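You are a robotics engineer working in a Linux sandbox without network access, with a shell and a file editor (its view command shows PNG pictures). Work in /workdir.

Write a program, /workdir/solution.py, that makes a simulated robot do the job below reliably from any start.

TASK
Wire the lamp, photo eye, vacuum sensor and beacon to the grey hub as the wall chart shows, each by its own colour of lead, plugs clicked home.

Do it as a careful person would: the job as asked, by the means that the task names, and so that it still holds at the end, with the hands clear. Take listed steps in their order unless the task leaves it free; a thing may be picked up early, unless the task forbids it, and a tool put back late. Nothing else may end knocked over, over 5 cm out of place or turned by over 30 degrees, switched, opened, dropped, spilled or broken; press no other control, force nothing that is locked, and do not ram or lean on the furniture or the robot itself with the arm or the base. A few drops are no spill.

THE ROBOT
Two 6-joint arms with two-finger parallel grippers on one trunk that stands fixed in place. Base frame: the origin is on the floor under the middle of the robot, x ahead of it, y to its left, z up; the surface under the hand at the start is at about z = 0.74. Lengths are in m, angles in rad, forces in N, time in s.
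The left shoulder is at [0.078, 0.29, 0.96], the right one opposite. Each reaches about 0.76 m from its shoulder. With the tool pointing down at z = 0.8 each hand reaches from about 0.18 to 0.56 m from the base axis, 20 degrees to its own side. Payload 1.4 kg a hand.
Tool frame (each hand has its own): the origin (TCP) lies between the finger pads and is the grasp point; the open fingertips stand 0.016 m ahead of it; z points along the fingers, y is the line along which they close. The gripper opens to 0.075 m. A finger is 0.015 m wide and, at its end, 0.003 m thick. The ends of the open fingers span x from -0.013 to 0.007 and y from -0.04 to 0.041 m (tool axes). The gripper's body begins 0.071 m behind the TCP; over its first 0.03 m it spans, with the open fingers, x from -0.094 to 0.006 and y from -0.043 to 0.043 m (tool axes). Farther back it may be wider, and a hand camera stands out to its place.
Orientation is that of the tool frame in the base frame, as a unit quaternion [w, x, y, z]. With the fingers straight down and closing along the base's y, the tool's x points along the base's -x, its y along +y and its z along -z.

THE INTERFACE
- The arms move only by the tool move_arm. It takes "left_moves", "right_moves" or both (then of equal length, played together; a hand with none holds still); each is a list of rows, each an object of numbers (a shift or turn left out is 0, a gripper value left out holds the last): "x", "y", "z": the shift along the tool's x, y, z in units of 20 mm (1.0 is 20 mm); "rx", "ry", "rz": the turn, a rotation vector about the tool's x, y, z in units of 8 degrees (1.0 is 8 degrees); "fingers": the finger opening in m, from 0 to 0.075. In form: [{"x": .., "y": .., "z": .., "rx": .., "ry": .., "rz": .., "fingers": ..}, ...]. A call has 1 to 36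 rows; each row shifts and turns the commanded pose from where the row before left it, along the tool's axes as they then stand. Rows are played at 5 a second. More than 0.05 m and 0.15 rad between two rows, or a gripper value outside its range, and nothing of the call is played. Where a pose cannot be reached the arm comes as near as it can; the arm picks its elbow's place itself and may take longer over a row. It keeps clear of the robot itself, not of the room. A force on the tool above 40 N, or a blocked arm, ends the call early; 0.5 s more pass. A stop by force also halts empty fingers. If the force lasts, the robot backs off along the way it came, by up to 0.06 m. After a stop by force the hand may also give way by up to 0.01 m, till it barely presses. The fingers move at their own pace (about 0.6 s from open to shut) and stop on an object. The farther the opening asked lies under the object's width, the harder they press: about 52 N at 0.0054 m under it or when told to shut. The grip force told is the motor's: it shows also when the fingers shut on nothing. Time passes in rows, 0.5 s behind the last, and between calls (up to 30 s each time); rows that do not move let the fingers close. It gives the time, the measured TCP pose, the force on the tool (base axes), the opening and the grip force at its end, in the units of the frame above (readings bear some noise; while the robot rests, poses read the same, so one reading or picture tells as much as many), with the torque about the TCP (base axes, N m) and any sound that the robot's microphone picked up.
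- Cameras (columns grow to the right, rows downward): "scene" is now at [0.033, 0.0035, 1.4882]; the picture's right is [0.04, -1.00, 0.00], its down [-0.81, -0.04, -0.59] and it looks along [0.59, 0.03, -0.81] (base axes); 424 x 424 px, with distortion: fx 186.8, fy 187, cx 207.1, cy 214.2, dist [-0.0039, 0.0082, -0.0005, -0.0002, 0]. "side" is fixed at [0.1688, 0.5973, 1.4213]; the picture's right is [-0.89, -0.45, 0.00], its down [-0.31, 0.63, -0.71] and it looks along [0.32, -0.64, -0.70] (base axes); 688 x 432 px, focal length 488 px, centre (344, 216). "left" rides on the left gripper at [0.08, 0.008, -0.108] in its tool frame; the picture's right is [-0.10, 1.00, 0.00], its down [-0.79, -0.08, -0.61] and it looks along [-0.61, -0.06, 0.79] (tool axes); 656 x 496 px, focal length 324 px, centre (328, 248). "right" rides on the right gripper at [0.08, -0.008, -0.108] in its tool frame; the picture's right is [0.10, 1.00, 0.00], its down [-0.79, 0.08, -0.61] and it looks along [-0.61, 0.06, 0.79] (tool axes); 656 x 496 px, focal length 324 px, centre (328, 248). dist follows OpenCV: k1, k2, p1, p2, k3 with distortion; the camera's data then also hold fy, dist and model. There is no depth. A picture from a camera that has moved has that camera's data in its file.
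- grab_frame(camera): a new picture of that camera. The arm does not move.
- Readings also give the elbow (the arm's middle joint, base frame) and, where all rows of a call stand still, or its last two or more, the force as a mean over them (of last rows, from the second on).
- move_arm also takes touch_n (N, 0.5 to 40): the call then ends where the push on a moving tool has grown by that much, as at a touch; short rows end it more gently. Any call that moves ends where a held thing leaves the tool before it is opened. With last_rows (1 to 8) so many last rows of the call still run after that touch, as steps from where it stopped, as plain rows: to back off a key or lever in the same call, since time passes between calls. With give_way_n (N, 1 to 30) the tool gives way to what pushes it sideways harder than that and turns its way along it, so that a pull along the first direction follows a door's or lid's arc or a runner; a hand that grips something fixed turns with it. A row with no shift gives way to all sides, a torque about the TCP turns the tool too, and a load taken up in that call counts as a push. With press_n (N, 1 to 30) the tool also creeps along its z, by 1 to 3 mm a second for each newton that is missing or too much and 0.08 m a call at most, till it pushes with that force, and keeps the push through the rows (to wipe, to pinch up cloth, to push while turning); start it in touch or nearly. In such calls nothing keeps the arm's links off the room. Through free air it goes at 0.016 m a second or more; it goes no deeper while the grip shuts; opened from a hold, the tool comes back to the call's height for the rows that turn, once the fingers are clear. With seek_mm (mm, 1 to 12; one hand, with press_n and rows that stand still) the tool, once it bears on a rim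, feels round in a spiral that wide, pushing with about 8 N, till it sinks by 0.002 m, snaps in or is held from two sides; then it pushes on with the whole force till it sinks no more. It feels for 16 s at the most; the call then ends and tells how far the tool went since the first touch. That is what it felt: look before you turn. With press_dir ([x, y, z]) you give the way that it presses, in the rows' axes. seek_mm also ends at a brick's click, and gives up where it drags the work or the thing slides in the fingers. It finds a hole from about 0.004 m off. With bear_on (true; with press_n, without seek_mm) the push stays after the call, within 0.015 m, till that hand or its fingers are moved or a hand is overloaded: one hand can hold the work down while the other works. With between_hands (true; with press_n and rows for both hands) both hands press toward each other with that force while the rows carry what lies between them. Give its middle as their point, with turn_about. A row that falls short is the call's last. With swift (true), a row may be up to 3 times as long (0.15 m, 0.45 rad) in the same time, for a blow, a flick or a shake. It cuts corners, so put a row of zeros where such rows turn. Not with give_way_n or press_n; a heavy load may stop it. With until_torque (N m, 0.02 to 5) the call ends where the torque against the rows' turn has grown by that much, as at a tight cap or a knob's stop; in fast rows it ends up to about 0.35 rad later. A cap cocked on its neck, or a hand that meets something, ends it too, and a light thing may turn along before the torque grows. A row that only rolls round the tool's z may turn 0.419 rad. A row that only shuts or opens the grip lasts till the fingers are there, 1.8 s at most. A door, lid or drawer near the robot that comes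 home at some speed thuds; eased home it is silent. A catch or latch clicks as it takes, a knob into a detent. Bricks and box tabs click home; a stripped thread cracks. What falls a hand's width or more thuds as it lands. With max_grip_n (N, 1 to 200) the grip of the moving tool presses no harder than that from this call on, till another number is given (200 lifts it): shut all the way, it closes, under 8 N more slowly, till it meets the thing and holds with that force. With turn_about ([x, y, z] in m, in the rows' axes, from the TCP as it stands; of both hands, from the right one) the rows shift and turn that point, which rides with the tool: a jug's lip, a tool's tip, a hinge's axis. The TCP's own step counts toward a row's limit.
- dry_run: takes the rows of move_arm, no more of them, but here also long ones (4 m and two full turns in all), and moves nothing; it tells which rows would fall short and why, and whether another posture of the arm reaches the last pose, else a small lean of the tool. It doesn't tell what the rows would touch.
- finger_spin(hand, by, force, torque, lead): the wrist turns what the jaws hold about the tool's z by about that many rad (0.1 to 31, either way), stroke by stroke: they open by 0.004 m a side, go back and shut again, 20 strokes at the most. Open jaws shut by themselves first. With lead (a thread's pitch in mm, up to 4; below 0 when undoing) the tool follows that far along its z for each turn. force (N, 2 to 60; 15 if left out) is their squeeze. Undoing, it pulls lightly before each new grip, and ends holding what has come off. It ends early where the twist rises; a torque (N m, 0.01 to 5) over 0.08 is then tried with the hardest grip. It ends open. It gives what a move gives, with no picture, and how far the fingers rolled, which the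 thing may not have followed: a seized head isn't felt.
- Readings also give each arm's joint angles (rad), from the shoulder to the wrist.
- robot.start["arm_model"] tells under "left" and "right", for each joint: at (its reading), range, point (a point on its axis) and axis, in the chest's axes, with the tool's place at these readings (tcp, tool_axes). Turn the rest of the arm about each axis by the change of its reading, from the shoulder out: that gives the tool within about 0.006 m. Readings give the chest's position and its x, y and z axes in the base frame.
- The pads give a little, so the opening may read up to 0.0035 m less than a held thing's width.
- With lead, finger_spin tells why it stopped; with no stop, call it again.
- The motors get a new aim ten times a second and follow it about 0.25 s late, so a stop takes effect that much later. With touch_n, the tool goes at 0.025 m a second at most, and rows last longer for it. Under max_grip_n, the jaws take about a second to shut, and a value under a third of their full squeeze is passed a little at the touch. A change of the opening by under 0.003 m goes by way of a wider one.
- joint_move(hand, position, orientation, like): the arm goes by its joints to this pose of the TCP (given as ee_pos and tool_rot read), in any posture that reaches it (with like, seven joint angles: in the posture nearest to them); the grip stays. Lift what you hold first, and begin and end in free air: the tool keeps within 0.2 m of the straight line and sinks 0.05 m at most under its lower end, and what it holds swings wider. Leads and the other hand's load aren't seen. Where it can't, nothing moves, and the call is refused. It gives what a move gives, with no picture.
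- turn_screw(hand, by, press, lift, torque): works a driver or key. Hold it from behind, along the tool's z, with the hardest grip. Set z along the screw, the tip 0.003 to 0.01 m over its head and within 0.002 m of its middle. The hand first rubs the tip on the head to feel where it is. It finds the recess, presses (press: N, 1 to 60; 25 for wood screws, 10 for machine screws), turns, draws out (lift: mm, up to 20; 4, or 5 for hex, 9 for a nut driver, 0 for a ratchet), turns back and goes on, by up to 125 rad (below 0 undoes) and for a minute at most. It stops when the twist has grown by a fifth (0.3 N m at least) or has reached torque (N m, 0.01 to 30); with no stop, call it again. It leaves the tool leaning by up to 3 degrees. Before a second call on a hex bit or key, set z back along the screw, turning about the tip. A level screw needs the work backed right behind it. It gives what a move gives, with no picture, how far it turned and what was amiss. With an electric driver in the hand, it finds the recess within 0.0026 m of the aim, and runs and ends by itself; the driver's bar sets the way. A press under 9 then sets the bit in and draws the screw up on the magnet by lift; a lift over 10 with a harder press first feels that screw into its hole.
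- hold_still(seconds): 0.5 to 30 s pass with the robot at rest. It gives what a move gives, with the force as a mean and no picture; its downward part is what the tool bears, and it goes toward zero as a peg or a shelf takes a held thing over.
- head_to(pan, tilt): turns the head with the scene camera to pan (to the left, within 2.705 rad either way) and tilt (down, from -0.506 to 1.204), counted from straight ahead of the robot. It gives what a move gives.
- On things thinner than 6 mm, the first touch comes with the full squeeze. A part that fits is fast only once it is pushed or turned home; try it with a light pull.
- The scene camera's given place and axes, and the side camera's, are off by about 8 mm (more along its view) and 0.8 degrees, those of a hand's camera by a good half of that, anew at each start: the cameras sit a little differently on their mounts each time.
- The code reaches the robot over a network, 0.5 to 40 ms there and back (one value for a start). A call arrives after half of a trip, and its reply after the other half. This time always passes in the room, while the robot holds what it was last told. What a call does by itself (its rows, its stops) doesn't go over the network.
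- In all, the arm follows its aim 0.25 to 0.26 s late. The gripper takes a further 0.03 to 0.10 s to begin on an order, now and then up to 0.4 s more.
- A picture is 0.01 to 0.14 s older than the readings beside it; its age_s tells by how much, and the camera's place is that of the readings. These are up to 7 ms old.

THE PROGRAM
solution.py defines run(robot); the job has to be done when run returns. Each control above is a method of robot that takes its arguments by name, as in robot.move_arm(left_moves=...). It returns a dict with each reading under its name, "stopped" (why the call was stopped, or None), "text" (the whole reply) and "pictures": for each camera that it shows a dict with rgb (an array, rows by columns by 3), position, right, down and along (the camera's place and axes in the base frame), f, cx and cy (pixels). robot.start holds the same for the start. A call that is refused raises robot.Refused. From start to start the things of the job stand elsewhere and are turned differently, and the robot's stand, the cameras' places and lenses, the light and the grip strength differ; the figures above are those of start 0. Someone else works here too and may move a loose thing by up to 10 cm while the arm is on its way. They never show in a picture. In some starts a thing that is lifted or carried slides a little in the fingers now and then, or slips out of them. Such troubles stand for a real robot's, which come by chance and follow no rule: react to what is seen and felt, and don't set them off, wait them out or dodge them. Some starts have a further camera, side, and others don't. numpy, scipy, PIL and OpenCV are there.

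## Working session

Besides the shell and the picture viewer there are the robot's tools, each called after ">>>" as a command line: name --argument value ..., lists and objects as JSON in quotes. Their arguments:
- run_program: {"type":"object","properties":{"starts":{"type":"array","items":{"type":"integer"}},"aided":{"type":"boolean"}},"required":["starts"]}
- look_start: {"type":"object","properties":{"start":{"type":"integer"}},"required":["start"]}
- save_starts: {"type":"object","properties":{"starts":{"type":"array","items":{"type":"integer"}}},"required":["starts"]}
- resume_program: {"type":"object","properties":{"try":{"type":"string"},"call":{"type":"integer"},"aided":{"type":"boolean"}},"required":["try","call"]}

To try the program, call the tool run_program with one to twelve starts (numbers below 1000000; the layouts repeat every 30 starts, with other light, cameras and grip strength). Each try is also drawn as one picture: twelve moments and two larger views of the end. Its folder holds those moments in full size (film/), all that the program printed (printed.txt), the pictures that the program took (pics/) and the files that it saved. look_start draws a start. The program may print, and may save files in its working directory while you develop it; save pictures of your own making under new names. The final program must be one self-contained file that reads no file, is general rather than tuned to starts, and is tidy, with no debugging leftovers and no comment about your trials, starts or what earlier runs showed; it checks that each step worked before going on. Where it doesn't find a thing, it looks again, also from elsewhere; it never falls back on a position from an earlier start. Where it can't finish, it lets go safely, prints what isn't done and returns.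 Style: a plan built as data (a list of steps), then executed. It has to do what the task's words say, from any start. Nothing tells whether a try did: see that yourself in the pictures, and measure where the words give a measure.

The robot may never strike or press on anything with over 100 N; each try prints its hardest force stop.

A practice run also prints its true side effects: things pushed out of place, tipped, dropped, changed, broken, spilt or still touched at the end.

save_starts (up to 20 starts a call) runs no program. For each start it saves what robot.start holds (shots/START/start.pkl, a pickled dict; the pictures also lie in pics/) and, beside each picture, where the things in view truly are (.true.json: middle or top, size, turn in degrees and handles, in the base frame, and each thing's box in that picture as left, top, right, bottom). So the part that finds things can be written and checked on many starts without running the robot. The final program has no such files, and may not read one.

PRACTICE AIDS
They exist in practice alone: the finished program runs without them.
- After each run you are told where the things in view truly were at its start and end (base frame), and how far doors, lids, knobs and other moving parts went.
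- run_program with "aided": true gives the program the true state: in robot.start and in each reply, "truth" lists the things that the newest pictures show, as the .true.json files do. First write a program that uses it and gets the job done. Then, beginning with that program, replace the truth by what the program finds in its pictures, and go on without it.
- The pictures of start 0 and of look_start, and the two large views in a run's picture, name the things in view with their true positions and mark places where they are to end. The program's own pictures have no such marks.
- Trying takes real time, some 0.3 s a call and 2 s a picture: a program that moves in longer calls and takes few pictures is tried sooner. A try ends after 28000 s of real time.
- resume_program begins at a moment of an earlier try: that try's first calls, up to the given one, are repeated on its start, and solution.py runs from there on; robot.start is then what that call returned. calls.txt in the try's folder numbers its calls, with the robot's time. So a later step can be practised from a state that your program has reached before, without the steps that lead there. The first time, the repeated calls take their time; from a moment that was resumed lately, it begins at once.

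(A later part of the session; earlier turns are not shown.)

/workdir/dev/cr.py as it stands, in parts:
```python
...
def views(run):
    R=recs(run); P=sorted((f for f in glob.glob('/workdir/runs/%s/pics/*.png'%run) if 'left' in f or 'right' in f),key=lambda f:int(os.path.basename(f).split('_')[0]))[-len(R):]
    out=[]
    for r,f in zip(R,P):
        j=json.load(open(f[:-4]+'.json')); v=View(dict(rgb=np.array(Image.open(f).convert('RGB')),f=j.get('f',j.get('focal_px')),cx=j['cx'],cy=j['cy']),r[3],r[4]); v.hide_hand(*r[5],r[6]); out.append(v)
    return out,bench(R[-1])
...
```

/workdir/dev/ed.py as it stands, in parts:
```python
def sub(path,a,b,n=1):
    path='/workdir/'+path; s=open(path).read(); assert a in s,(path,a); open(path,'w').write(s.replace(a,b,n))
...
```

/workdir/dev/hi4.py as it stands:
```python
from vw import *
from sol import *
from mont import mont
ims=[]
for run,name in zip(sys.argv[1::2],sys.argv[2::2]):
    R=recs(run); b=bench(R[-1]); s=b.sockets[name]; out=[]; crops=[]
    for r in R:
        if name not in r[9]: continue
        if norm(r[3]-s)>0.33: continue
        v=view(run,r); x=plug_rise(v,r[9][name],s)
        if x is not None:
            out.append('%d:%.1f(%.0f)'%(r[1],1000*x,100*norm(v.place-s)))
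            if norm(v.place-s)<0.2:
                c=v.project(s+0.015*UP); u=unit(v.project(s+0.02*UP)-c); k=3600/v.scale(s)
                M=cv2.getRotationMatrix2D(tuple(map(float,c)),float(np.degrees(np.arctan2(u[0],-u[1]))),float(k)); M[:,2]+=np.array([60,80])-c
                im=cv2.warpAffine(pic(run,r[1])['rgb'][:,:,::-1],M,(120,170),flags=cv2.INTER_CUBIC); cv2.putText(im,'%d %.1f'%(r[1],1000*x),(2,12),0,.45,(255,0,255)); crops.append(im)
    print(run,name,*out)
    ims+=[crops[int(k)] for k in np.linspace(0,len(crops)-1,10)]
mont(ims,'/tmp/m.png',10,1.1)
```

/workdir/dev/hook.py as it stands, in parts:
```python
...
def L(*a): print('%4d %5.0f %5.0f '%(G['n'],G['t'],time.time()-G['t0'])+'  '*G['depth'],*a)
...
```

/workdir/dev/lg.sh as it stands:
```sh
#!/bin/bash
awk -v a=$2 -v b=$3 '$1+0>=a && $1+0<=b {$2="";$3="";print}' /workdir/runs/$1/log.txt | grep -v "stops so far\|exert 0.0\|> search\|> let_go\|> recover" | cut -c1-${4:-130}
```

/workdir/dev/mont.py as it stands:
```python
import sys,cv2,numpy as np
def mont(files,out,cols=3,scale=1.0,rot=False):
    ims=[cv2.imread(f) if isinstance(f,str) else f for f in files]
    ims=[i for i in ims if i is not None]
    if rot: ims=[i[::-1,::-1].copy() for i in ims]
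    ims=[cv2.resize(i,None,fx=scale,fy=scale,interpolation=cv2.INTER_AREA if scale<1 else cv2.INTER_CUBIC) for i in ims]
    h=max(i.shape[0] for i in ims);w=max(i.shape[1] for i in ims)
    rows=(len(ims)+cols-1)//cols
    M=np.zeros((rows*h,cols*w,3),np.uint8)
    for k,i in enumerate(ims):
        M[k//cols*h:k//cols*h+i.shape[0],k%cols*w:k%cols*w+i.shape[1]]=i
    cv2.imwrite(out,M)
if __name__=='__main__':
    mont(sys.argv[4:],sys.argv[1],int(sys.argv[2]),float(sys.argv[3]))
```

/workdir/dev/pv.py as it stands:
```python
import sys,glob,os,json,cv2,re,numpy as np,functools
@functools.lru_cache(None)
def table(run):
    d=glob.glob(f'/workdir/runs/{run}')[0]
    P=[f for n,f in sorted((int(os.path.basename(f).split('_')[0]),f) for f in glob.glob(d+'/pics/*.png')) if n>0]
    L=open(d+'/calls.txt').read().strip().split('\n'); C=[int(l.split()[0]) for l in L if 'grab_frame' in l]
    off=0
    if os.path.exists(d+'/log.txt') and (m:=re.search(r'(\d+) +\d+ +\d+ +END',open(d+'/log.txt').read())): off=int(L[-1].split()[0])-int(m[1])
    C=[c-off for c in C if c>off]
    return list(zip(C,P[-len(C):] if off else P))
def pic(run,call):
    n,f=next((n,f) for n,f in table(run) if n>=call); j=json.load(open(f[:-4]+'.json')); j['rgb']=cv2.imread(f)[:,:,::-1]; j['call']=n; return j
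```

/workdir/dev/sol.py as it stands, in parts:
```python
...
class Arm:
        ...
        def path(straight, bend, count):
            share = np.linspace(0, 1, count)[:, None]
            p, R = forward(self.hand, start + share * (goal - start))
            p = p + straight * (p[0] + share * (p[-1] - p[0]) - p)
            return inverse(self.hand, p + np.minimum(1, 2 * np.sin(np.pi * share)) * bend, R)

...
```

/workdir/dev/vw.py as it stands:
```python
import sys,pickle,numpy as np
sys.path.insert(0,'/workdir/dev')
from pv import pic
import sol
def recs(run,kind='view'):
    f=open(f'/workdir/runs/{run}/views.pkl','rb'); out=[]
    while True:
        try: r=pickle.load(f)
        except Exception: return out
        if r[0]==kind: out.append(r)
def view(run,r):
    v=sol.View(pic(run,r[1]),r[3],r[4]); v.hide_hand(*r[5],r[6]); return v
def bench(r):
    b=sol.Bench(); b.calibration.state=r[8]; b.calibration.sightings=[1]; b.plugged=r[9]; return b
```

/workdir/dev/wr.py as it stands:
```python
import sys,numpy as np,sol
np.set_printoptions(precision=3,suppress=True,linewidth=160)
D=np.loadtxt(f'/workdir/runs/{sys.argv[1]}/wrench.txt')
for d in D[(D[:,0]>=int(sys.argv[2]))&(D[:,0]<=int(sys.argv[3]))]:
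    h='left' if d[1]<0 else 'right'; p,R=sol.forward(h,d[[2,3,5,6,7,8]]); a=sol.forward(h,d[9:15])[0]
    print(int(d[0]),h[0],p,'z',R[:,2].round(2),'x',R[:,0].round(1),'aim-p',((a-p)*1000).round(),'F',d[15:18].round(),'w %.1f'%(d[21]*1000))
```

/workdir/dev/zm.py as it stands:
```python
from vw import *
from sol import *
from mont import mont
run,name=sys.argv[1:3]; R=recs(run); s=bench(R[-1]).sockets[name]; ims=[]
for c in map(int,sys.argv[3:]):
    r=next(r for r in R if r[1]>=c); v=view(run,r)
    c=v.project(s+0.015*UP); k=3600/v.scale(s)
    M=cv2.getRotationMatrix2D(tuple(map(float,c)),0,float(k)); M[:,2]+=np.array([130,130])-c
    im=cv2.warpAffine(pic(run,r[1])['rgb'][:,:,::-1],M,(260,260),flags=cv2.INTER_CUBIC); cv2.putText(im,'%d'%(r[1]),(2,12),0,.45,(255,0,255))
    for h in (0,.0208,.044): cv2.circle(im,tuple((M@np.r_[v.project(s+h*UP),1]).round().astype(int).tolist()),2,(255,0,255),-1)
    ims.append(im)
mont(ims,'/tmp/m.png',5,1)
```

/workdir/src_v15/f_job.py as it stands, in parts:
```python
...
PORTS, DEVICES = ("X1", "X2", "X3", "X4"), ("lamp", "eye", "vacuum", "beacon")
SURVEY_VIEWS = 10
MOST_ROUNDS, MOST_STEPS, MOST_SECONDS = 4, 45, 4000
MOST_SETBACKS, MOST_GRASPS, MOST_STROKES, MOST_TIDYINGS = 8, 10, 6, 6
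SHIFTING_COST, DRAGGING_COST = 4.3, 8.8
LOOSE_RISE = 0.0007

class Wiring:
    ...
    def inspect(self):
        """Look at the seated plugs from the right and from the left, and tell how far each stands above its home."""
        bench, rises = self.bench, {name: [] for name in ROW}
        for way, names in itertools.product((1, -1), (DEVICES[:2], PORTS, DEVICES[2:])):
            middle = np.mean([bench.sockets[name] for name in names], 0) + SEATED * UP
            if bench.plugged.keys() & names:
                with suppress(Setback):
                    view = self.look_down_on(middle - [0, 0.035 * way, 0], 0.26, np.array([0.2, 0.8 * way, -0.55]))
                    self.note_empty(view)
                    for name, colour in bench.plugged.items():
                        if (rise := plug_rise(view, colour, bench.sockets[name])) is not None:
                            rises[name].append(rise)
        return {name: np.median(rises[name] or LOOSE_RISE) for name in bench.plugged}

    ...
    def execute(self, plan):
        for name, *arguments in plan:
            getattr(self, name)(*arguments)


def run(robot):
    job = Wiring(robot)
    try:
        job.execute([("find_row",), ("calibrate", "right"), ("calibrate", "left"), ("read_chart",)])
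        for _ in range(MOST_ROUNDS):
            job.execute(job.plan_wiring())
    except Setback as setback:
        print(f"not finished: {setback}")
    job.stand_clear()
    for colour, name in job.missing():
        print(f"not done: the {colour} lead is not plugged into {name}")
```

>>> run_program --starts '[372,373,374,375,376,377,378,379,380,381,389,401]'

```text
start 372: the program ran to its end; ended at 889 s after 635 calls; force stops 0; side effects: none; picture: runs/058_start372/film.png
truly, at the start (base frame, m): yellow lead middle [0.341, -0.115, 0.742]; yellow plug middle [0.383, 0.01, 0.747], turned -23.0 degrees; yellow plug middle [0.343, 0.021, 0.747], turned -73.0 degrees; red lead middle [0.382, 0.263, 0.744]; red plug middle [0.368, 0.127, 0.747], turned 173.0 degrees; red plug middle [0.333, 0.14, 0.747], turned 165.0 degrees; green lead middle [0.431, 0.202, 0.742]; green plug middle [0.511, 0.093, 0.747], turned -165.0 degrees; green plug middle [0.473, 0.074, 0.747], turned 44.0 degrees; blue lead middle [0.46, -0.207, 0.742]; blue plug middle [0.473, -0.072, 0.747], turned -9.0 degrees; blue plug middle [0.431, -0.075, 0.747], turned -166.0 degrees
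truly, at the end (base frame, m): yellow lead middle [0.351, 0.176, 0.82]; yellow plug middle [0.275, 0.255, 0.796], turned 81.0 degrees; yellow plug middle [0.275, 0.145, 0.788], turned 113.0 degrees; red lead middle [0.274, 0.229, 0.824]; red plug middle [0.275, 0.095, 0.788], turned 178.0 degrees; red plug middle [0.275, 0.37, 0.796], turned -110.0 degrees; green lead middle [0.288, -0.108, 0.797]; green plug middle [0.275, -0.238, 0.786], turned 147.0 degrees; green plug middle [0.276, 0.045, 0.789], turned -106.0 degrees; blue lead middle [0.344, -0.098, 0.815]; blue plug middle [0.275, -0.005, 0.788], turned 65.0 degrees; blue plug middle [0.275, -0.12, 0.792], turned 110.0 degrees

start 373: the program ran to its end; ended at 725 s after 541 calls; force stops 0; side effects: none; picture: runs/058_start373/film.png
truly, at the start (base frame, m): yellow lead middle [0.442, -0.29, 0.742]; yellow plug middle [0.44, -0.155, 0.747], turned -7.0 degrees; yellow plug middle [0.399, -0.162, 0.747], turned -93.0 degrees; red lead middle [0.395, 0.098, 0.742]; red plug middle [0.418, -0.035, 0.747], turned 160.0 degrees; red plug middle [0.376, -0.036, 0.747], turned 18.0 degrees; green lead middle [0.471, 0.2, 0.742]; green plug middle [0.526, 0.077, 0.747], turned -173.0 degrees; green plug middle [0.485, 0.066, 0.747], turned 37.0 degrees; blue lead middle [0.541, -0.228, 0.742]; blue plug middle [0.526, -0.094, 0.747], turned 3.0 degrees; blue plug middle [0.485, -0.105, 0.747], turned -154.0 degrees
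truly, at the end (base frame, m): yellow lead middle [0.4, 0.065, 0.841]; yellow plug middle [0.325, 0.154, 0.797], turned 65.0 degrees; yellow plug middle [0.325, 0.045, 0.788], turned 119.0 degrees; red lead middle [0.339, 0.138, 0.804]; red plug middle [0.324, -0.005, 0.789], turned 105.0 degrees; red plug middle [0.325, 0.27, 0.796], turned -121.0 degrees; green lead middle [0.332, -0.211, 0.798]; green plug middle [0.325, -0.338, 0.786], turned 141.0 degrees; green plug middle [0.325, -0.056, 0.789], turned -122.0 degrees; blue lead middle [0.389, -0.197, 0.809]; blue plug middle [0.325, -0.104, 0.788], turned 31.0 degrees; blue plug middle [0.325, -0.22, 0.792], turned 101.0 degrees

start 374: the program ran to its end; ended at 975 s after 669 calls; force stops 0; side effects: none; picture: runs/058_start374/film.png
truly, at the start (base frame, m): yellow lead middle [0.453, -0.188, 0.742]; yellow plug middle [0.489, -0.058, 0.747], turned -23.0 degrees; yellow plug middle [0.448, -0.053, 0.747], turned -109.0 degrees; red lead middle [0.467, 0.212, 0.742]; red plug middle [0.47, 0.077, 0.747], turned 139.0 degrees; red plug middle [0.429, 0.082, 0.747], turned 22.0 degrees; green lead middle [0.536, 0.308, 0.742]; green plug middle [0.572, 0.178, 0.747], turned 179.0 degrees; green plug middle [0.53, 0.173, 0.747], turned 28.0 degrees; blue lead middle [0.566, -0.128, 0.742]; blue plug middle [0.577, 0.007, 0.747], turned -9.0 degrees; blue plug middle [0.535, 0.004, 0.747], turned -165.0 degrees
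truly, at the end (base frame, m): yellow lead middle [0.317, 0.176, 0.794]; yellow plug middle [0.375, 0.255, 0.796], turned 4.0 degrees; yellow plug middle [0.375, 0.145, 0.789], turned 174.0 degrees; red lead middle [0.421, 0.246, 0.811]; red plug middle [0.375, 0.37, 0.796], turned -107.0 degrees; red plug middle [0.375, 0.095, 0.788], turned 171.0 degrees; green lead middle [0.367, -0.079, 0.801]; green plug middle [0.376, -0.238, 0.787], turned 141.0 degrees; green plug middle [0.375, 0.045, 0.788], turned 42.0 degrees; blue lead middle [0.313, -0.089, 0.803]; blue plug middle [0.375, -0.12, 0.793], turned -18.0 degrees; blue plug middle [0.375, -0.005, 0.788], turned 154.0 degrees

start 375: the program ran to its end; ended at 953 s after 673 calls; force stops 0; side effects: none; picture: runs/058_start375/film.png
truly, at the start (base frame, m): yellow lead middle [0.473, -0.163, 0.744]; yellow plug middle [0.421, -0.039, 0.748], turned 103.0 degrees; yellow plug middle [0.384, -0.062, 0.748], turned 116.0 degrees; red lead middle [0.407, 0.297, 0.742]; red plug middle [0.426, 0.164, 0.747], turned 171.0 degrees; red plug middle [0.384, 0.164, 0.747], turned 30.0 degrees; green lead middle [0.471, 0.19, 0.743]; green plug middle [0.424, 0.092, 0.747], turned 175.0 degrees; green plug middle [0.382, 0.092, 0.747], turned 16.0 degrees; blue lead middle [0.423, -0.156, 0.743]; blue plug middle [0.516, -0.058, 0.748], turned 121.0 degrees; blue plug middle [0.484, -0.035, 0.747], turned 151.0 degrees
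truly, at the end (base frame, m): yellow lead middle [0.313, 0.13, 0.842]; yellow plug middle [0.325, 0.144, 0.788], turned 51.0 degrees; yellow plug middle [0.325, 0.254, 0.797], turned -142.0 degrees; red lead middle [0.341, 0.235, 0.807]; red plug middle [0.324, 0.095, 0.789], turned 101.0 degrees; red plug middle [0.325, 0.37, 0.796], turned -111.0 degrees; green lead middle [0.346, -0.109, 0.78]; green plug middle [0.325, -0.238, 0.786], turned 103.0 degrees; green plug middle [0.326, 0.045, 0.789], turned -108.0 degrees; blue lead middle [0.295, -0.025, 0.819]; blue plug middle [0.325, -0.12, 0.792], turned 24.0 degrees; blue plug middle [0.324, -0.005, 0.789], turned 78.0 degrees

start 376: the program ran to its end; ended at 1009 s after 729 calls; force stops 0; side effects: none; picture: runs/058_start376/film.png
truly, at the start (base frame, m): yellow lead middle [0.383, -0.224, 0.742]; yellow plug middle [0.428, -0.103, 0.747], turned -34.0 degrees; yellow plug middle [0.389, -0.087, 0.747], turned -65.0 degrees; red lead middle [0.427, 0.121, 0.742]; red plug middle [0.434, -0.014, 0.747], turned 154.0 degrees; red plug middle [0.393, -0.01, 0.747], turned 12.0 degrees; green lead middle [0.578, 0.269, 0.742]; green plug middle [0.538, 0.138, 0.747], turned 145.0 degrees; green plug middle [0.503, 0.16, 0.747], turned -23.0 degrees; blue lead middle [0.574, -0.211, 0.742]; blue plug middle [0.535, -0.081, 0.747], turned 12.0 degrees; blue plug middle [0.497, -0.099, 0.747], turned -144.0 degrees
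truly, at the end (base frame, m): yellow lead middle [0.316, 0.121, 0.805]; yellow plug middle [0.325, 0.205, 0.797], turned -57.0 degrees; yellow plug middle [0.325, 0.096, 0.789], turned -23.0 degrees; red lead middle [0.323, 0.176, 0.802]; red plug middle [0.325, 0.045, 0.789], turned -156.0 degrees; red plug middle [0.325, 0.32, 0.796], turned -104.0 degrees; green lead middle [0.327, -0.156, 0.813]; green plug middle [0.325, -0.288, 0.786], turned 166.0 degrees; green plug middle [0.325, -0.005, 0.788], turned -96.0 degrees; blue lead middle [0.385, -0.149, 0.809]; blue plug middle [0.326, -0.055, 0.788], turned -24.0 degrees; blue plug middle [0.325, -0.17, 0.792], turned 107.0 degrees

start 377: the program ran to its end; ended at 773 s after 573 calls; force stops 0; side effects: none; picture: runs/058_start377/film.png
truly, at the start (base frame, m): yellow lead middle [0.291, -0.187, 0.742]; yellow plug middle [0.341, -0.064, 0.747], turned -27.0 degrees; yellow plug middle [0.301, -0.05, 0.747], turned -76.0 degrees; red lead middle [0.317, 0.305, 0.742]; red plug middle [0.343, 0.172, 0.747], turned 23.0 degrees; red plug middle [0.3, 0.173, 0.747], turned 28.0 degrees; green lead middle [0.345, 0.178, 0.743]; green plug middle [0.33, 0.039, 0.747], turned -10.0 degrees; green plug middle [0.293, 0.059, 0.747], turned -9.0 degrees; blue lead middle [0.444, -0.15, 0.742]; blue plug middle [0.453, -0.015, 0.747], turned -8.0 degrees; blue plug middle [0.411, -0.019, 0.747], turned -164.0 degrees
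truly, at the end (base frame, m): yellow lead middle [0.292, 0.172, 0.808]; yellow plug middle [0.225, 0.255, 0.797], turned 34.0 degrees; yellow plug middle [0.225, 0.145, 0.788], turned 106.0 degrees; red lead middle [0.24, 0.243, 0.805]; red plug middle [0.225, 0.095, 0.788], turned 82.0 degrees; red plug middle [0.225, 0.37, 0.796], turned -90.0 degrees; green lead middle [0.238, -0.104, 0.795]; green plug middle [0.224, -0.238, 0.787], turned -171.0 degrees; green plug middle [0.224, 0.045, 0.789], turned -83.0 degrees; blue lead middle [0.292, -0.096, 0.809]; blue plug middle [0.225, -0.004, 0.788], turned 54.0 degrees; blue plug middle [0.225, -0.119, 0.792], turned 93.0 degrees

start 378: the program ran to its end; ended at 733 s after 542 calls; force stops 0; side effects: none; picture: runs/058_start378/film.png
truly, at the start (base frame, m): yellow lead middle [0.439, -0.177, 0.742]; yellow plug middle [0.434, -0.042, 0.747], turned -6.0 degrees; yellow plug middle [0.393, -0.05, 0.747], turned -91.0 degrees; red lead middle [0.387, 0.237, 0.742]; red plug middle [0.416, 0.105, 0.747], turned 163.0 degrees; red plug middle [0.374, 0.103, 0.747], turned 21.0 degrees; green lead middle [0.554, 0.201, 0.742]; green plug middle [0.511, 0.074, 0.747], turned 145.0 degrees; green plug middle [0.474, 0.093, 0.747], turned -5.0 degrees; blue lead middle [0.519, -0.211, 0.742]; blue plug middle [0.555, -0.081, 0.747], turned -20.0 degrees; blue plug middle [0.513, -0.076, 0.747], turned -176.0 degrees
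truly, at the end (base frame, m): yellow lead middle [0.397, 0.11, 0.8]; yellow plug middle [0.326, 0.204, 0.797], turned -2.0 degrees; yellow plug middle [0.326, 0.095, 0.79], turned 117.0 degrees; red lead middle [0.333, 0.178, 0.797]; red plug middle [0.324, 0.045, 0.788], turned -92.0 degrees; red plug middle [0.325, 0.32, 0.796], turned -112.0 degrees; green lead middle [0.339, -0.154, 0.795]; green plug middle [0.325, -0.288, 0.786], turned 114.0 degrees; green plug middle [0.326, -0.005, 0.789], turned -107.0 degrees; blue lead middle [0.388, -0.149, 0.804]; blue plug middle [0.325, -0.055, 0.788], turned 44.0 degrees; blue plug middle [0.325, -0.17, 0.792], turned 105.0 degrees

start 379: the program ran to its end; ended at 776 s after 557 calls; force stops 0; side effects: none; picture: runs/058_start379/film.png
truly, at the start (base frame, m): yellow lead middle [0.432, -0.217, 0.742]; yellow plug middle [0.482, -0.098, 0.747], turned -36.0 degrees; yellow plug middle [0.444, -0.08, 0.747], turned -74.0 degrees; red lead middle [0.465, 0.226, 0.744]; red plug middle [0.481, 0.09, 0.748], turned -115.0 degrees; red plug middle [0.433, 0.096, 0.747], turned 176.0 degrees; green lead middle [0.469, 0.11, 0.742]; green plug middle [0.551, 0.003, 0.747], turned 150.0 degrees; green plug middle [0.514, -0.017, 0.747], turned 58.0 degrees; blue lead middle [0.61, -0.21, 0.742]; blue plug middle [0.599, -0.075, 0.747], turned 1.0 degrees; blue plug middle [0.558, -0.085, 0.747], turned -156.0 degrees
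truly, at the end (base frame, m): yellow lead middle [0.302, 0.1, 0.875]; yellow plug middle [0.374, 0.155, 0.796], turned -24.0 degrees; yellow plug middle [0.374, 0.045, 0.789], turned 1.0 degrees; red lead middle [0.33, 0.137, 0.799]; red plug middle [0.375, 0.27, 0.796], turned 21.0 degrees; red plug middle [0.375, -0.005, 0.788], turned -164.0 degrees; green lead middle [0.382, -0.203, 0.793]; green plug middle [0.374, -0.338, 0.787], turned -173.0 degrees; green plug middle [0.375, -0.055, 0.788], turned 24.0 degrees; blue lead middle [0.299, -0.181, 0.807]; blue plug middle [0.374, -0.22, 0.792], turned -26.0 degrees; blue plug middle [0.375, -0.105, 0.788], turned 3.0 degrees; spare suction cup middle [0.366, 0.785, 1.058], turned 0.0 degrees; spare suction cup middle [0.434, 0.785, 1.058], turned 0.0 degrees

start 380: the program ran to its end; ended at 762 s after 549 calls; force stops 0; side effects: none; picture: runs/058_start380/film.png
truly, at the start (base frame, m): yellow lead middle [0.409, -0.219, 0.742]; yellow plug middle [0.436, -0.086, 0.747], turned -19.0 degrees; yellow plug middle [0.394, -0.085, 0.747], turned -104.0 degrees; red lead middle [0.397, 0.129, 0.743]; red plug middle [0.433, 0.008, 0.747], turned -173.0 degrees; red plug middle [0.395, -0.008, 0.747], turned 31.0 degrees; green lead middle [0.444, 0.242, 0.742]; green plug middle [0.458, 0.108, 0.747], turned 170.0 degrees; green plug middle [0.416, 0.11, 0.747], turned 20.0 degrees; blue lead middle [0.584, -0.06, 0.742]; blue plug middle [0.542, 0.07, 0.747], turned 27.0 degrees; blue plug middle [0.506, 0.047, 0.747], turned -144.0 degrees
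truly, at the end (base frame, m): yellow lead middle [0.351, 0.169, 0.809]; yellow plug middle [0.324, 0.205, 0.796], turned 84.0 degrees; yellow plug middle [0.325, 0.095, 0.789], turned 107.0 degrees; red lead middle [0.332, 0.178, 0.798]; red plug middle [0.325, 0.045, 0.788], turned -121.0 degrees; red plug middle [0.325, 0.32, 0.796], turned -103.0 degrees; green lead middle [0.299, -0.159, 0.785]; green plug middle [0.324, -0.005, 0.789], turned -105.0 degrees; green plug middle [0.325, -0.288, 0.786], turned 76.0 degrees; blue lead middle [0.387, -0.151, 0.803]; blue plug middle [0.325, -0.055, 0.788], turned 47.0 degrees; blue plug middle [0.325, -0.17, 0.792], turned 111.0 degrees

start 381: the program ran to its end; ended at 707 s after 521 calls; force stops 0; side effects: none; picture: runs/058_start381/film.png
truly, at the start (base frame, m): yellow lead middle [0.38, -0.122, 0.744]; yellow plug middle [0.379, 0.016, 0.747], turned 19.0 degrees; yellow plug middle [0.342, -0.003, 0.747], turned 21.0 degrees; red lead middle [0.345, 0.218, 0.742]; red plug middle [0.371, 0.088, 0.747], turned 178.0 degrees; red plug middle [0.33, 0.082, 0.747], turned 16.0 degrees; green lead middle [0.456, 0.293, 0.742]; green plug middle [0.461, 0.158, 0.747], turned 166.0 degrees; green plug middle [0.419, 0.163, 0.747], turned 16.0 degrees; blue lead middle [0.396, -0.198, 0.742]; blue plug middle [0.448, -0.073, 0.747], turned -32.0 degrees; blue plug middle [0.407, -0.063, 0.747], turned 176.0 degrees
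truly, at the end (base frame, m): yellow lead middle [0.334, 0.121, 0.878]; yellow plug middle [0.275, 0.205, 0.797], turned 9.0 degrees; yellow plug middle [0.275, 0.095, 0.788], turned 104.0 degrees; red lead middle [0.281, 0.181, 0.809]; red plug middle [0.275, 0.045, 0.788], turned -178.0 degrees; red plug middle [0.275, 0.32, 0.796], turned -104.0 degrees; green lead middle [0.283, -0.162, 0.812]; green plug middle [0.275, -0.288, 0.786], turned 157.0 degrees; green plug middle [0.276, -0.005, 0.789], turned -96.0 degrees; blue lead middle [0.34, -0.146, 0.804]; blue plug middle [0.275, -0.055, 0.789], turned 47.0 degrees; blue plug middle [0.275, -0.17, 0.792], turned 106.0 degrees

start 389: the program ran to its end; ended at 886 s after 646 calls; force stops 0; side effects: none; picture: runs/058_start389/film.png
truly, at the start (base frame, m): yellow lead middle [0.289, -0.219, 0.742]; yellow plug middle [0.306, -0.09, 0.747], turned -7.0 degrees; yellow plug middle [0.276, -0.085, 0.747], turned -27.0 degrees; red lead middle [0.323, 0.248, 0.743]; red plug middle [0.321, 0.113, 0.747], turned 170.0 degrees; red plug middle [0.281, 0.12, 0.747], turned 165.0 degrees; green lead middle [0.378, 0.25, 0.743]; green plug middle [0.422, 0.123, 0.747], turned 12.0 degrees; green plug middle [0.38, 0.115, 0.747], turned 13.0 degrees; blue lead middle [0.349, -0.101, 0.742]; blue plug middle [0.373, 0.032, 0.747], turned -22.0 degrees; blue plug middle [0.331, 0.033, 0.747], turned -161.0 degrees
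truly, at the end (base frame, m): yellow lead middle [0.285, 0.114, 0.804]; yellow plug middle [0.225, 0.205, 0.796], turned 1.0 degrees; yellow plug middle [0.225, 0.095, 0.788], turned 102.0 degrees; red lead middle [0.233, 0.163, 0.817]; red plug middle [0.225, 0.044, 0.788], turned 173.0 degrees; red plug middle [0.225, 0.32, 0.796], turned -104.0 degrees; green lead middle [0.211, -0.115, 0.811]; green plug middle [0.225, -0.288, 0.786], turned -146.0 degrees; green plug middle [0.225, -0.005, 0.788], turned 77.0 degrees; blue lead middle [0.274, -0.156, 0.796]; blue plug middle [0.225, -0.17, 0.792], turned 101.0 degrees; blue plug middle [0.225, -0.055, 0.788], turned -122.0 degrees

start 401: the program ran to its end; ended at 825 s after 613 calls; force stops 0; side effects: none; picture: runs/058_start401/film.png
truly, at the start (base frame, m): yellow lead middle [0.332, -0.144, 0.745]; yellow plug middle [0.307, -0.012, 0.747], turned 13.0 degrees; yellow plug middle [0.267, -0.032, 0.747], turned 50.0 degrees; red lead middle [0.348, 0.199, 0.744]; red plug middle [0.325, 0.068, 0.747], turned -15.0 degrees; red plug middle [0.289, 0.077, 0.747], turned -22.0 degrees; green lead middle [0.412, 0.319, 0.743]; green plug middle [0.437, 0.184, 0.747], turned 170.0 degrees; green plug middle [0.401, 0.188, 0.748], turned -22.0 degrees; blue lead middle [0.394, -0.042, 0.742]; blue plug middle [0.444, 0.083, 0.747], turned -43.0 degrees; blue plug middle [0.403, 0.094, 0.747], turned -157.0 degrees
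truly, at the end (base frame, m): yellow lead middle [0.289, 0.17, 0.802]; yellow plug middle [0.225, 0.145, 0.789], turned -74.0 degrees; yellow plug middle [0.224, 0.254, 0.797], turned -114.0 degrees; red lead middle [0.232, 0.191, 0.827]; red plug middle [0.225, 0.095, 0.788], turned 68.0 degrees; red plug middle [0.225, 0.369, 0.797], turned -76.0 degrees; green lead middle [0.226, -0.059, 0.81]; green plug middle [0.224, 0.045, 0.789], turned -20.0 degrees; green plug middle [0.225, -0.237, 0.787], turned -20.0 degrees; blue lead middle [0.284, -0.094, 0.808]; blue plug middle [0.225, -0.12, 0.792], turned 104.0 degrees
```

```bash
cd /workdir; python3 dev/sm.py '058_*' | grep -v -E "^ +[0-9]+ [a-z]+: [^!<IW]*$"
```

```text
058_start372 
  161 green: Pr-105 H SlX3.* P DRAGl110/s0.0 Pl-70/s3.0 DOWN Pl-90/s14.5 !261:[green plug is no longer where it was] Pl-70/s3.0 DOWN Pl-90 H Srbea.* 
  324 yellow: Pl-105 H SrX1.* Pl-90/s3.0 DOWN Pl-90/s3.0 DOWN Pr-90 H Sleye.* 
  464 blue: Pl111 H Srvac.* Pl111 !529:[left hand is held back] Pr-70/s-6.0 DOWN Pl111 H SrX4.* T I T T T T T T T 
  END 635 calls 889s real 1379s missing [] 
058_start373 
  172 green: Pr-105 H SlX3.* Pl-55/s3.0 DOWN Pl-90 H Srbea.* 
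  408 blue: Pl111 H Srvac.* Pl-105 H SrX4.* T I T T T T T T T 
  END 541 calls 725s real 1219s missing [] 
058_start374 
  63 red: Pr111 H SlX2.* Pl90/s-6.0 DOWN Pr90/s-6.0 DOWN Pr111 H Sllam.* 
  196 green: Pl-90 H SrX3.* Pl-70/s3.0 DOWN Pl-90 DOWN Pl-105/s14.5 H Srbea..* 
  328 yellow: P DRAGr-90/s0.0 Pl-120 H SrX1.* Pl-70/s-6.0 Sleye.. WIPE.. WIPE.. !477:[plug does not click home in eye] DOWN Pr-105 H Sleye.* 
  530 blue: Pl111 H SrX4.* Pl111 !608:[fingers did not close on blue plug alone] Pl-55/s3.0 Slvac.* T I T T T T T T T 
  END 669 calls 975s real 1579s missing [] 
058_start375 
  67 green: Pr111 H SlX3.* P DRAGl-90/s0.0 P DRAGl-90/s0.0 Pl-90 H <178 stopped in row 18 (left hand): the held thing left> !178:[stopped in row 18 (left hand): held thing le] P DRAGl-90/s0.0 Pr-90/s3.0 DOWN Pl-90/s-6.0 DOWN Pl-90 H Srbea.* 
  498 blue: Pl-90 H Srvac.* Pl-90 DOWN Pl-105 H SrX4.* T I REPRESS. T T T T T T T 
  END 673 calls 953s real 1698s missing [] 
058_start376 
  254 yellow: Pl-105 H SrX1.* tw Pl-70/s-6.0 DOWN Pr-55/s3.0 Sreye. <364 stopped in row 10 (right hand): the arm was blocke>. <370 stopped in row 9 (right hand): the arm was blocked> WIPE !373:[right hand is held back] Sreye. <390 stopped in row 10 (right hand): the arm was blocke>*. tw 
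  398 blue: P <400 heard: pop>l111 H Srvac.* Pl-105 H SrX4.* I REPRESS. T I T 
  564 yellow: Pr-105 H SlX1 !607:[left hand is held back] SlX1.....* T I REPRESS. T T T T T 
  END 729 calls 1009s real 1775s missing [] 
058_start377 
  153 red: Pr111 H Sllam.* Pl-70/s3.0 DOWN Pr111 H SlX2...* 
  296 yellow: Pr-105 H SlX1.* tw Pl-90/s-6.0 DOWN Pr-105 H Sleye.* tw 
  418 blue: P DRAGr-90/s0.0 Pl111 H Srvac..* Pl-90 H SrX4.* tw T I T T T T T T T 
  END 573 calls 773s real 1271s missing [] 
058_start378 
  159 green: Pr111 H SlX3.* Pl-70/s-6.0 DOWN Pl-90 H Srbea..* 
  406 blue: Pl111 H Srvac.* Pl-105 H SrX4.* T I T T T T T T T 
  END 542 calls 733s real 1219s missing [] 
058_start379 
  65 red: Pr111 H SlX2.* Pl-70/s-6.0 DOWN Pr90/s-6.0 DOWN Pr-105 H Sllam.* 
  209 green: Pr-105 H SlX3.* Pl-55/s3.0 DOWN Pl-90 H Srbea.* 
  318 yellow: Pl-105 H SrX1.* Pr-70/s-6.0 DOWN Pr-90 H Sleye.* 
  444 blue: Pl125 H SrX4.* Pl-105 H Srvac.* T I T T T T T T T 
  END 557 calls 776s real 1328s missing [] 
058_start380 
  155 green: Pr111 H SlX3.* Pl90/s-6.0 DOWN Pl111 H Srbea..* 
  278 yellow: Pl111 H SrX1.* tw <329 right OOR> !329:[right arm cannot go on] Pl60/s-6.0 !344:[yellow plug is no longer where it was] P DRAGl90/s0.0 Pr-105 H Sleye.* 
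  420 blue: Pl111 H Srvac.* Pl-105 H SrX4.* T I T T T T T T T 
  END 549 calls 762s real 1221s missing [] 
058_start381 
  158 green: Pr111 H SlX3.* Pl-70/s3.0 DOWN Pl-90/s14.5 H Srbea.* 
  267 yellow: Pl111 H SrX1.* tw Pl90/s-6.0 DOWN Pr-90 H Sleye.* tw 
  387 blue: Pl111 H Srvac.* Pl111 H SrX4.* T I T T T T T T T 
  END 521 calls 707s real 1183s missing [] 
058_start389 
  177 green: Pr-90 H SlX3.* Pr-70/s3.0 DOWN Pl-90 H Srbea.* 
  392 blue: Pl111 H Srvac.* tw P DRAGr-90/s0.0 P DRAGl90/s0.0 Pl111 H SrX4.* tw T tw I REPRESS. T T T T T T T 
  END 646 calls 886s real 1525s missing [] 
058_start401 
  256 yellow: Pr-105 H SlX1.* tw Pl-70/s3.0 DOWN Pl-90/s-6.0 !333:[yellow plug is no longer where it was] Pl-70/s3.0 DOWN Pr-90 H Sleye.* tw 
  420 blue: Pl-105 H Srvac.* tw P DRAGl90/s0.0 Pl-105 H SrX4..* tw T I REPRESS. T T T T T T T 
  END 613 calls 825s real 1515s missing [] 
```

```bash
cd /workdir; dev/lg.sh 058_start376 346 401 210 | grep -v -e SLID -e "fit share"| head -42; for r in 378 401; do grep -h " rises " runs/058_start$r/log.txt | cut -c18-; done; cd dev; python3 wr.py 058_start376 362 365; python3 hi4.py 058_start378 X1; python3 - <<'EOF'
from vw import *
for r in ('058_start378','058_start401'): print([x[1] for x in recs(r)][-8:])
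EOF
```

```text
349   held right a -55.2 s 1.9 off -2.2 w 13.0
351   held right a -55.3 s 1.9 off -2.1 w 13.0
353   held right a -55.2 s 1.9 off -2.1 w 13.0
356   held right a -55.2 s 1.9 off -2.1 w 13.0
362   exert -11.0 F [-0.6 0.1 7.4] pin [ 0.4 -0.1 -2.1] tilt 0.3
363   exert -20.0 F [-0.3 -0. 16.6] pin [-1.1 -0.7 -7.8] tilt 2.7
364   TEXT ['stopped in row 10 (right hand): the arm was blocked; the commanded pose is now the measured one']
364   exert -27.0 F [ 2. 0.7 23. ] pin [ 0.2 0.8 -1.4] tilt 8.7
367   rub F [-2.1 -2.2 4.7] pin [-0.3 0.3 -4.3]
368   exert -11.0 F [ 2.5 1.5 10.5] pin [-0.3 0.1 -6.4] tilt 1.2
369   exert -20.0 F [ 0.1 -0.4 19. ] pin [-1.4 -0.8 -9.5] tilt 2.6
370   TEXT ['stopped in row 9 (right hand): the arm was blocked; the commanded pose is now the measured one']
370   exert -27.0 F [ 3. 1.5 24.3] pin [-0.2 0.9 -2.1] tilt 7.4
373   anchor right lag 23.5 moved [ 0.9 0.8 -0.5]
373   > wipe right 0.0
376   > seat right eye .
380   held right a -55.5 s 2.2 off -2.0 w 13.0
382   held right a -55.2 s 1.5 off -2.2 w 13.0
388   exert -11.0 F [-0. 0.1 8.3] pin [ 0.3 -1.2 -2.8] tilt 1.0
389   exert -20.0 F [ 0.1 -0.2 16.5] pin [-2. -0.9 -8.3] tilt 3.5
390   TEXT ['stopped in row 10 (right hand): the arm was blocked; the commanded pose is now the measured one']
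390   exert -27.0 F [ 2.2 0.2 23.5] pin [-1. 0.7 -1.7] tilt 9.3
393   rub F [-2.5 -0.6 4.5] pin [-0.8 0.3 -4.8]
394   TEXT ['heard: snap']
394   exert -11.0 F [ 1.5 -0. 10.5] pin [-2.1 -0. -7.4] tilt 2.6
395   > twist right 163
395   twisted F [-3.2 -2.4 2.2] T [0.0, -0.07, 0.01] lag 4.9
398   > connect blue X4 vacuum
398   > pick blue {'vacuum': 0, 'X4': 5}
399   anchor right lag 22.3 moved [-0.2 0.6 -1.9]
400   TEXT ['heard: pop']
401   seen bb [ 0.496 -0.108 0.746] yaw 115 oh 0.0 [ 0.534 -0.09 0.746] yaw 115 oh 0.0
 rises lamp -1.2 X2 -0.4 X3 0.1 beacon -0.7 X1 0.6 eye -0.6 vacuum -0.4 X4 -1.0
 rises lamp -0.3 X2 -0.2 X3 -0.6 beacon 1.1 X1 -0.3 eye -0.9 vacuum -0.9 X4 -1.2
362 r [0.33  0.197 0.81 ] z [-0.54  0.63 -0.56] x [-0.4  0.4  0.8] aim-p [-11. -19. -56.] F [-1.  0.  7.] w 13.0
363 r [0.329 0.196 0.804] z [-0.56  0.65 -0.52] x [-0.3  0.4  0.9] aim-p [ -25.  -42. -108.] F [-0. -0. 17.] w 13.0
364 r [0.332 0.195 0.809] z [-0.58  0.69 -0.43] x [-0.3  0.3  0.9] aim-p [ -43.  -62. -155.] F [ 2.  1. 23.] w 13.0
365 r [0.332 0.195 0.809] z [-0.57  0.69 -0.43] x [-0.3  0.3  0.9] aim-p [-0. -1. -1.] F [-2. -1.  3.] w 13.0
058_start378 X1 359:-1.0(27) 362:-1.0(18) 372:-1.0(21) 479:-1.2(25) 481:-5.9(30) 538:0.6(29)
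[523, 526, 529, 531, 533, 536, 538, 540]
[584, 598, 600, 602, 604, 606, 608, 611]
```

```bash
cd /workdir; python3 dev/sm.py '0[45]*' 2>/dev/null | awk '/^0/{r=$1} {s=$0; while(match(s,/P[lr]-?[0-9]+\/s-?[0-9.]+ S[lr][A-Za-z0-9]+[^P]*/)){print r, substr(s,RSTART,(RLENGTH>60?60:RLENGTH)); s=substr(s,RSTART+RLENGTH)}}' | cut -c1-90; cd dev; python3 zm.py 058_start378 X1 479 531 536 538; cp /tmp/m.png /tmp/m1.png; python3 zm.py 058_start401 X4 556 573 575 580 604; python3 -c "
import cv2,numpy as np
a,b=cv2.imread('/tmp/m1.png'),cv2.imread('/tmp/m.png'); w=max(a.shape[1],b.shape[1]); cv2.imwrite('/tmp/m.png',np.vstack([np.pad(x,((0,0),(0,w-x.shape[1]),(0,0))) for x in (a,b)]))"
```

```text
040_start40 Pl-55/s-6.0 Slvac.* 
042_start180 Pl60/s-6.0 SlX2...* 
042_start188 Pr-55/s-6.0 SrX4.* tw <411 right OOR> !411:[right arm cannot
045_start220 Pl-55/s3.0 Slvac.* 
045_start223 Pl-55/s-6.0 SlX2.* 
045_start235 Pl-55/s-6.0 Sllam.* 
049_start250 Pl-55/s-6.0 Slvac.* 
050_start281 Pl-55/s3.0 Sleye.* tw 
050_start299 Pl60/s3.0 SlX2..* 
050_start299 Pr-55/s-6.0 Srbea.* 
051_start310 Pl-55/s3.0 Slvac...... !547:[plug does not click home in vac
051_start324 Pl60/s-6.0 Sllam..* 
051_start326 Pl-55/s-6.0 SlX2.* 
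056_start362 Pl-55/s-6.0 Slvac.* T I RE
056_start370 Pl-55/s3.0 Slvac.* T I RE
058_start374 Pl-70/s-6.0 Sleye.. WI
058_start374 Pl-55/s3.0 Slvac.* T I T T T T T T T 
058_start376 Pr-55/s3.0 Sreye. <364 stopped in row 10 (right hand): the a
```

View /tmp/m.png

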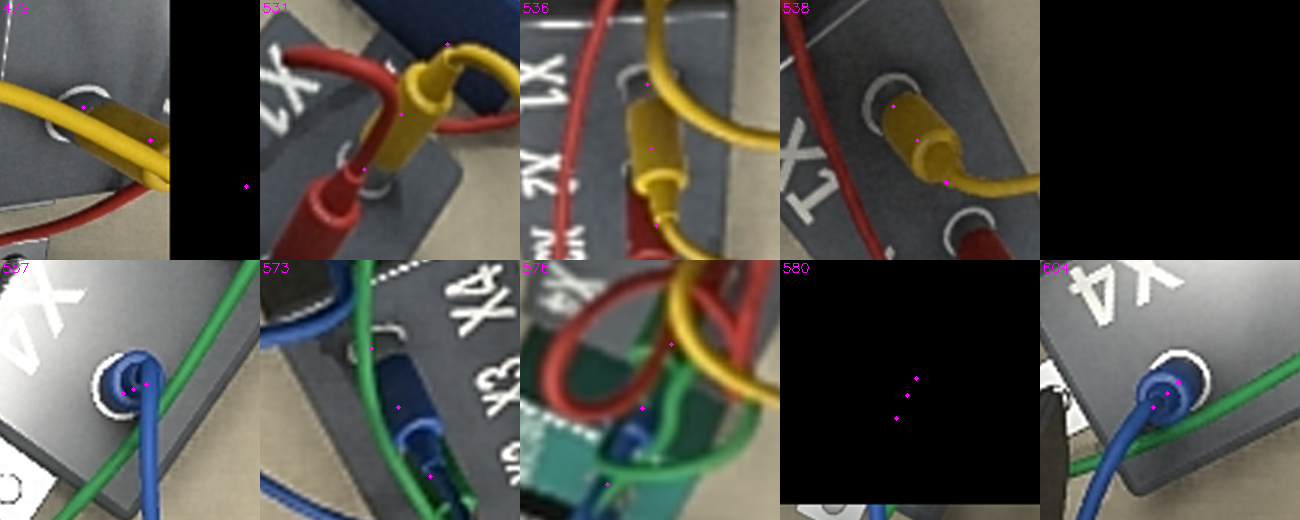

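```bash
cd /workdir/dev; cat > t.py <<'EOF'
from vw import *
import glob,os
n=0
for d in sorted(glob.glob('../runs/0[0-3]*'))[::-1]:
    run=d.split('/')[-1]
    if not os.path.exists(d+'/views.pkl'): continue
    R=[r for r in recs(run) if len(r)>9 and r[7]]
    if len(R)<60: continue
    if not n: print([t for t in R[-1][7] if 'plug' in t['name']][:1])
    S={}
    for r in R:
        for t in r[7]:
            if 'plug' in t['name'] and .784<t['centre'][2]<.803 and t['name'].split()[0] in r[9].values():
                k=(t['name'][0],round(t['centre'][1]*200)); v=(t['centre'][2],t.get('tilt')); L=S.setdefault(k,[])
                if not L or L[-1][1][0]!=v[0]: L.append((r[1],v))
    print(run,*['%s:'%k[0]+','.join('%d=%s/%s'%(c,str(v[0])[2:],v[1]) for c,v in L[:6]) for k,L in S.items()][:9]); n+=1
    if n>5: break
EOF
python3 t.py | cut -c1-520
```

```text
[{'name': 'yellow plug', 'centre': [0.425, 0.155, 0.796], 'size': [0.014, 0.014, 0.052], 'yaw': -124.0, 'tilt': 1, 'foot_top_z': [0.77, 0.822]}]
018_start58 r:116=788/1 r:185=796/0 y:233=788/2 y:294=796/1 b:458=788/1 b:508=792/0 g:563=788/1 g:633=786/0
018_start47 r:114=788/1,416=789/4 r:291=796/0,478=797/3 g:340=788/2 g:563=787/4 y:609=788/1 y:690=798/1 b:737=788/1 b:789=792/1
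017_start34 g:141=788/2 g:191=801/3,204=787/2 r:247=788/0 r:294=796/1 y:353=788/1 y:394=796/1 b:458=788/1 b:541=792/0
013_start13 r:144=788/1 r:203=796/1 y:263=788/1,472=789/3,677=791/6 y:413=796/1,494=797/2,1345=796/2 g:453=788/0,494=789/4 y:567=789/17,573=79/16,617=791/9,1007=793/9,1312=794/8 g:586=8/0,601=801/1,617=787/5,1007=788/3 b:677=788/2 b:757=792/2,1007=793/4
013_start10 r:142=788/1 r:243=796/1 y:346=788/0 y:410=797/2 g:452=786/2 g:535=786/3,537=787/7 g:553=788/2 b:625=789/3 b:691=792/0
013_start1 r:126=788/2 r:209=796/0 y:428=788/1 g:1612=788/2,2485=789/4 y:2342=796/2 b:2389=788/0 b:2453=792/1 g:2488=796/5,2500=799/0,2514=787/4
```

```bash
cd /workdir; cat > dev/e.py <<'EOF'
from ed import *
sub('src/f_job.py','LOOSE_RISE = 0.0007','LOOSE_RISE = 0.0005')
sub('src/f_job.py','''        print(f"not done: the {colour} lead is not plugged into {name}")''','''        print(f"not done: the {colour} lead is not plugged into {name}")
    if "pop" in job.bench.heard:
        print("not done: a plug was heard to come loose")''')
sub('src/f_job.py','''        job.execute([("find_row",), ("calibrate", "right"), ("calibrate", "left"), ("read_chart",)])''','''        job.execute(SURVEY_PLAN)''')
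sub('src/f_job.py','''SURVEY_VIEWS = 10
''','''SURVEY_PLAN = [("find_row",), ("calibrate", "right"), ("calibrate", "left"), ("read_chart",)]
SURVEY_VIEWS = 10
''')
sub('src/f_job.py','''        """Look at the seated plugs from the right and from the left, and tell how far each stands above its home."""''','''        """Look at the seated plugs from the right and from the left, and tell how far each stands above its home.

        A plug that the leads hide counts as just on the limit.
        """''')
EOF
cd dev; python3 e.py; cd ..; dev/build.sh final; python3 dev/names.py; rm -rf src_v16; cp -r src src_v16; grep -n -E "open\(|pickle|truth|import " solution.py; python3 -c "import ast;ast.parse(open('solution.py').read())"; python3 -m pyflakes solution.py 2>&1 | head -3; tail -92 solution.py
```

```text
2096 lines; longest 130
6:import itertools
7:import re
8:from collections import Counter
9:from contextlib import suppress
10:from dataclasses import dataclass, field
12:import cv2
13:import numpy as np
14:from scipy import ndimage
15:from scipy.spatial.transform import Rotation
763:    def in_the_open(self, view, places):
773:        return places[self.in_the_open(view, places)]
1654:        pieces = [Plug(colour, places[k], directions[k]) for k in np.flatnonzero(bench.in_the_open(view, places))]
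python3.13: No module named pyflakes
        """Bring hands that a setback has left among the things up into the clear."""
        for arm in self.arms:
            arm.setbacks += 1
            p, R = arm.pose
            with suppress(Setback):
                if arm.held and self.bench.plugged_distance(p + R @ arm.held.centre) < 0:
                    arm.held = None
                if arm.held and p[2] < OVER_LEADS - 0.01:
                    arm.slide(p + (OVER_LEADS - p[2]) * UP, R)
                elif not arm.held and (p[2] < TRAVEL_FLOOR + 0.025 or arm.width < GRIP_RANGE[1]):
                    self.let_go(arm)

    def attempt(self, action, *arguments):
        """Do something, and tell whether it went without a setback."""
        self.disturbed = True
        try:
            action(*arguments)
        except Setback as setback:
            print(f"setback: {setback}")
            self.recover()
            return False
        for arm in self.arms:
            arm.setbacks = 0
        return True

    def reluctance(self, colour, port, device):
        """The cost of beginning with either socket. If cramped, the first is the one on the side of the lead's bend."""
        bench = self.bench
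        if not bench.cramped or self.holder or colour in bench.plugged.values():
            return {port: 0, device: 0.8}
        bend = -sum(plug.axis[1] for plug in [plug for plug in bench.lying if plug.colour == colour] or self.search(colour))
        return dict(zip(sorted((port, device), key=lambda name: -bend * bench.sockets[name][1]), (0, 5)))

    def connect(self, colour, port, device):
        reluctance = self.reluctance(colour, port, device)
        for _ in range(MOST_STEPS):
            sockets = {name: extra for name, extra in reluctance.items() if name not in self.bench.plugged}
            if not sockets or self.arms[0].setbacks > MOST_SETBACKS or self.arms[0].reply["time"] > MOST_SECONDS:
                break
            self.attempt(self.advance, colour, sockets)
        if self.holder:
            self.attempt(self.put_down, self.holder, {port: 0})
        if self.holder:
            self.attempt(self.let_go, self.holder)
        for arm in self.arms:
            arm.setbacks = 0

    def secure(self, always):
        """Check the seated plugs, if one was heard to pop or in any case. A loose one may still stand in its socket."""
        bench = self.bench
        rises = self.inspect() if always or "pop" in bench.heard else {}
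        pops = bench.heard.pop("pop", 0)
        for name in sorted(rises, key=rises.get, reverse=True):
            if rises[name] > LOOSE_RISE or pops > 0:
                del bench.heard["snap"]
                if not any(name not in bench.plugged or self.attempt(self.press_again, name) for _ in range(3)):
                    print(f"not done: the plug in {name} may be loose")
                pops -= bench.heard["snap"]

    def plan_wiring(self):
        """The steps that are still to do. Tall loops come last, as they hang over the table; else the nearest lead is first."""
        def rank(colour):
            places = [plug.centre[0] for plug in self.bench.lying if plug.colour == colour]
            return self.bench.narrow(self.bench.chart[colour][0]), min(places, default=np.inf)

        colours = sorted(dict(self.missing()), key=rank)
        steps = [step for colour in colours for step in (("connect", colour, *self.bench.chart[colour]), ("secure", False))]
        return steps + [("tidy",), ("secure", bool(steps)), ("tidy",), ("secure", False)]

    def stand_clear(self):
        for arm in self.arms + self.arms[:1]:
            with suppress(Setback):
                arm.park(0.1)

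    def execute(self, plan):
        for name, *arguments in plan:
            getattr(self, name)(*arguments)


def run(robot):
    job = Wiring(robot)
    try:
        job.execute(SURVEY_PLAN)
        for _ in range(MOST_ROUNDS):
            job.execute(job.plan_wiring())
    except Setback as setback:
        print(f"not finished: {setback}")
    job.stand_clear()
    for colour, name in job.missing():
        print(f"not done: the {colour} lead is not plugged into {name}")
    if "pop" in job.bench.heard:
        print("not done: a plug was heard to come loose")
```

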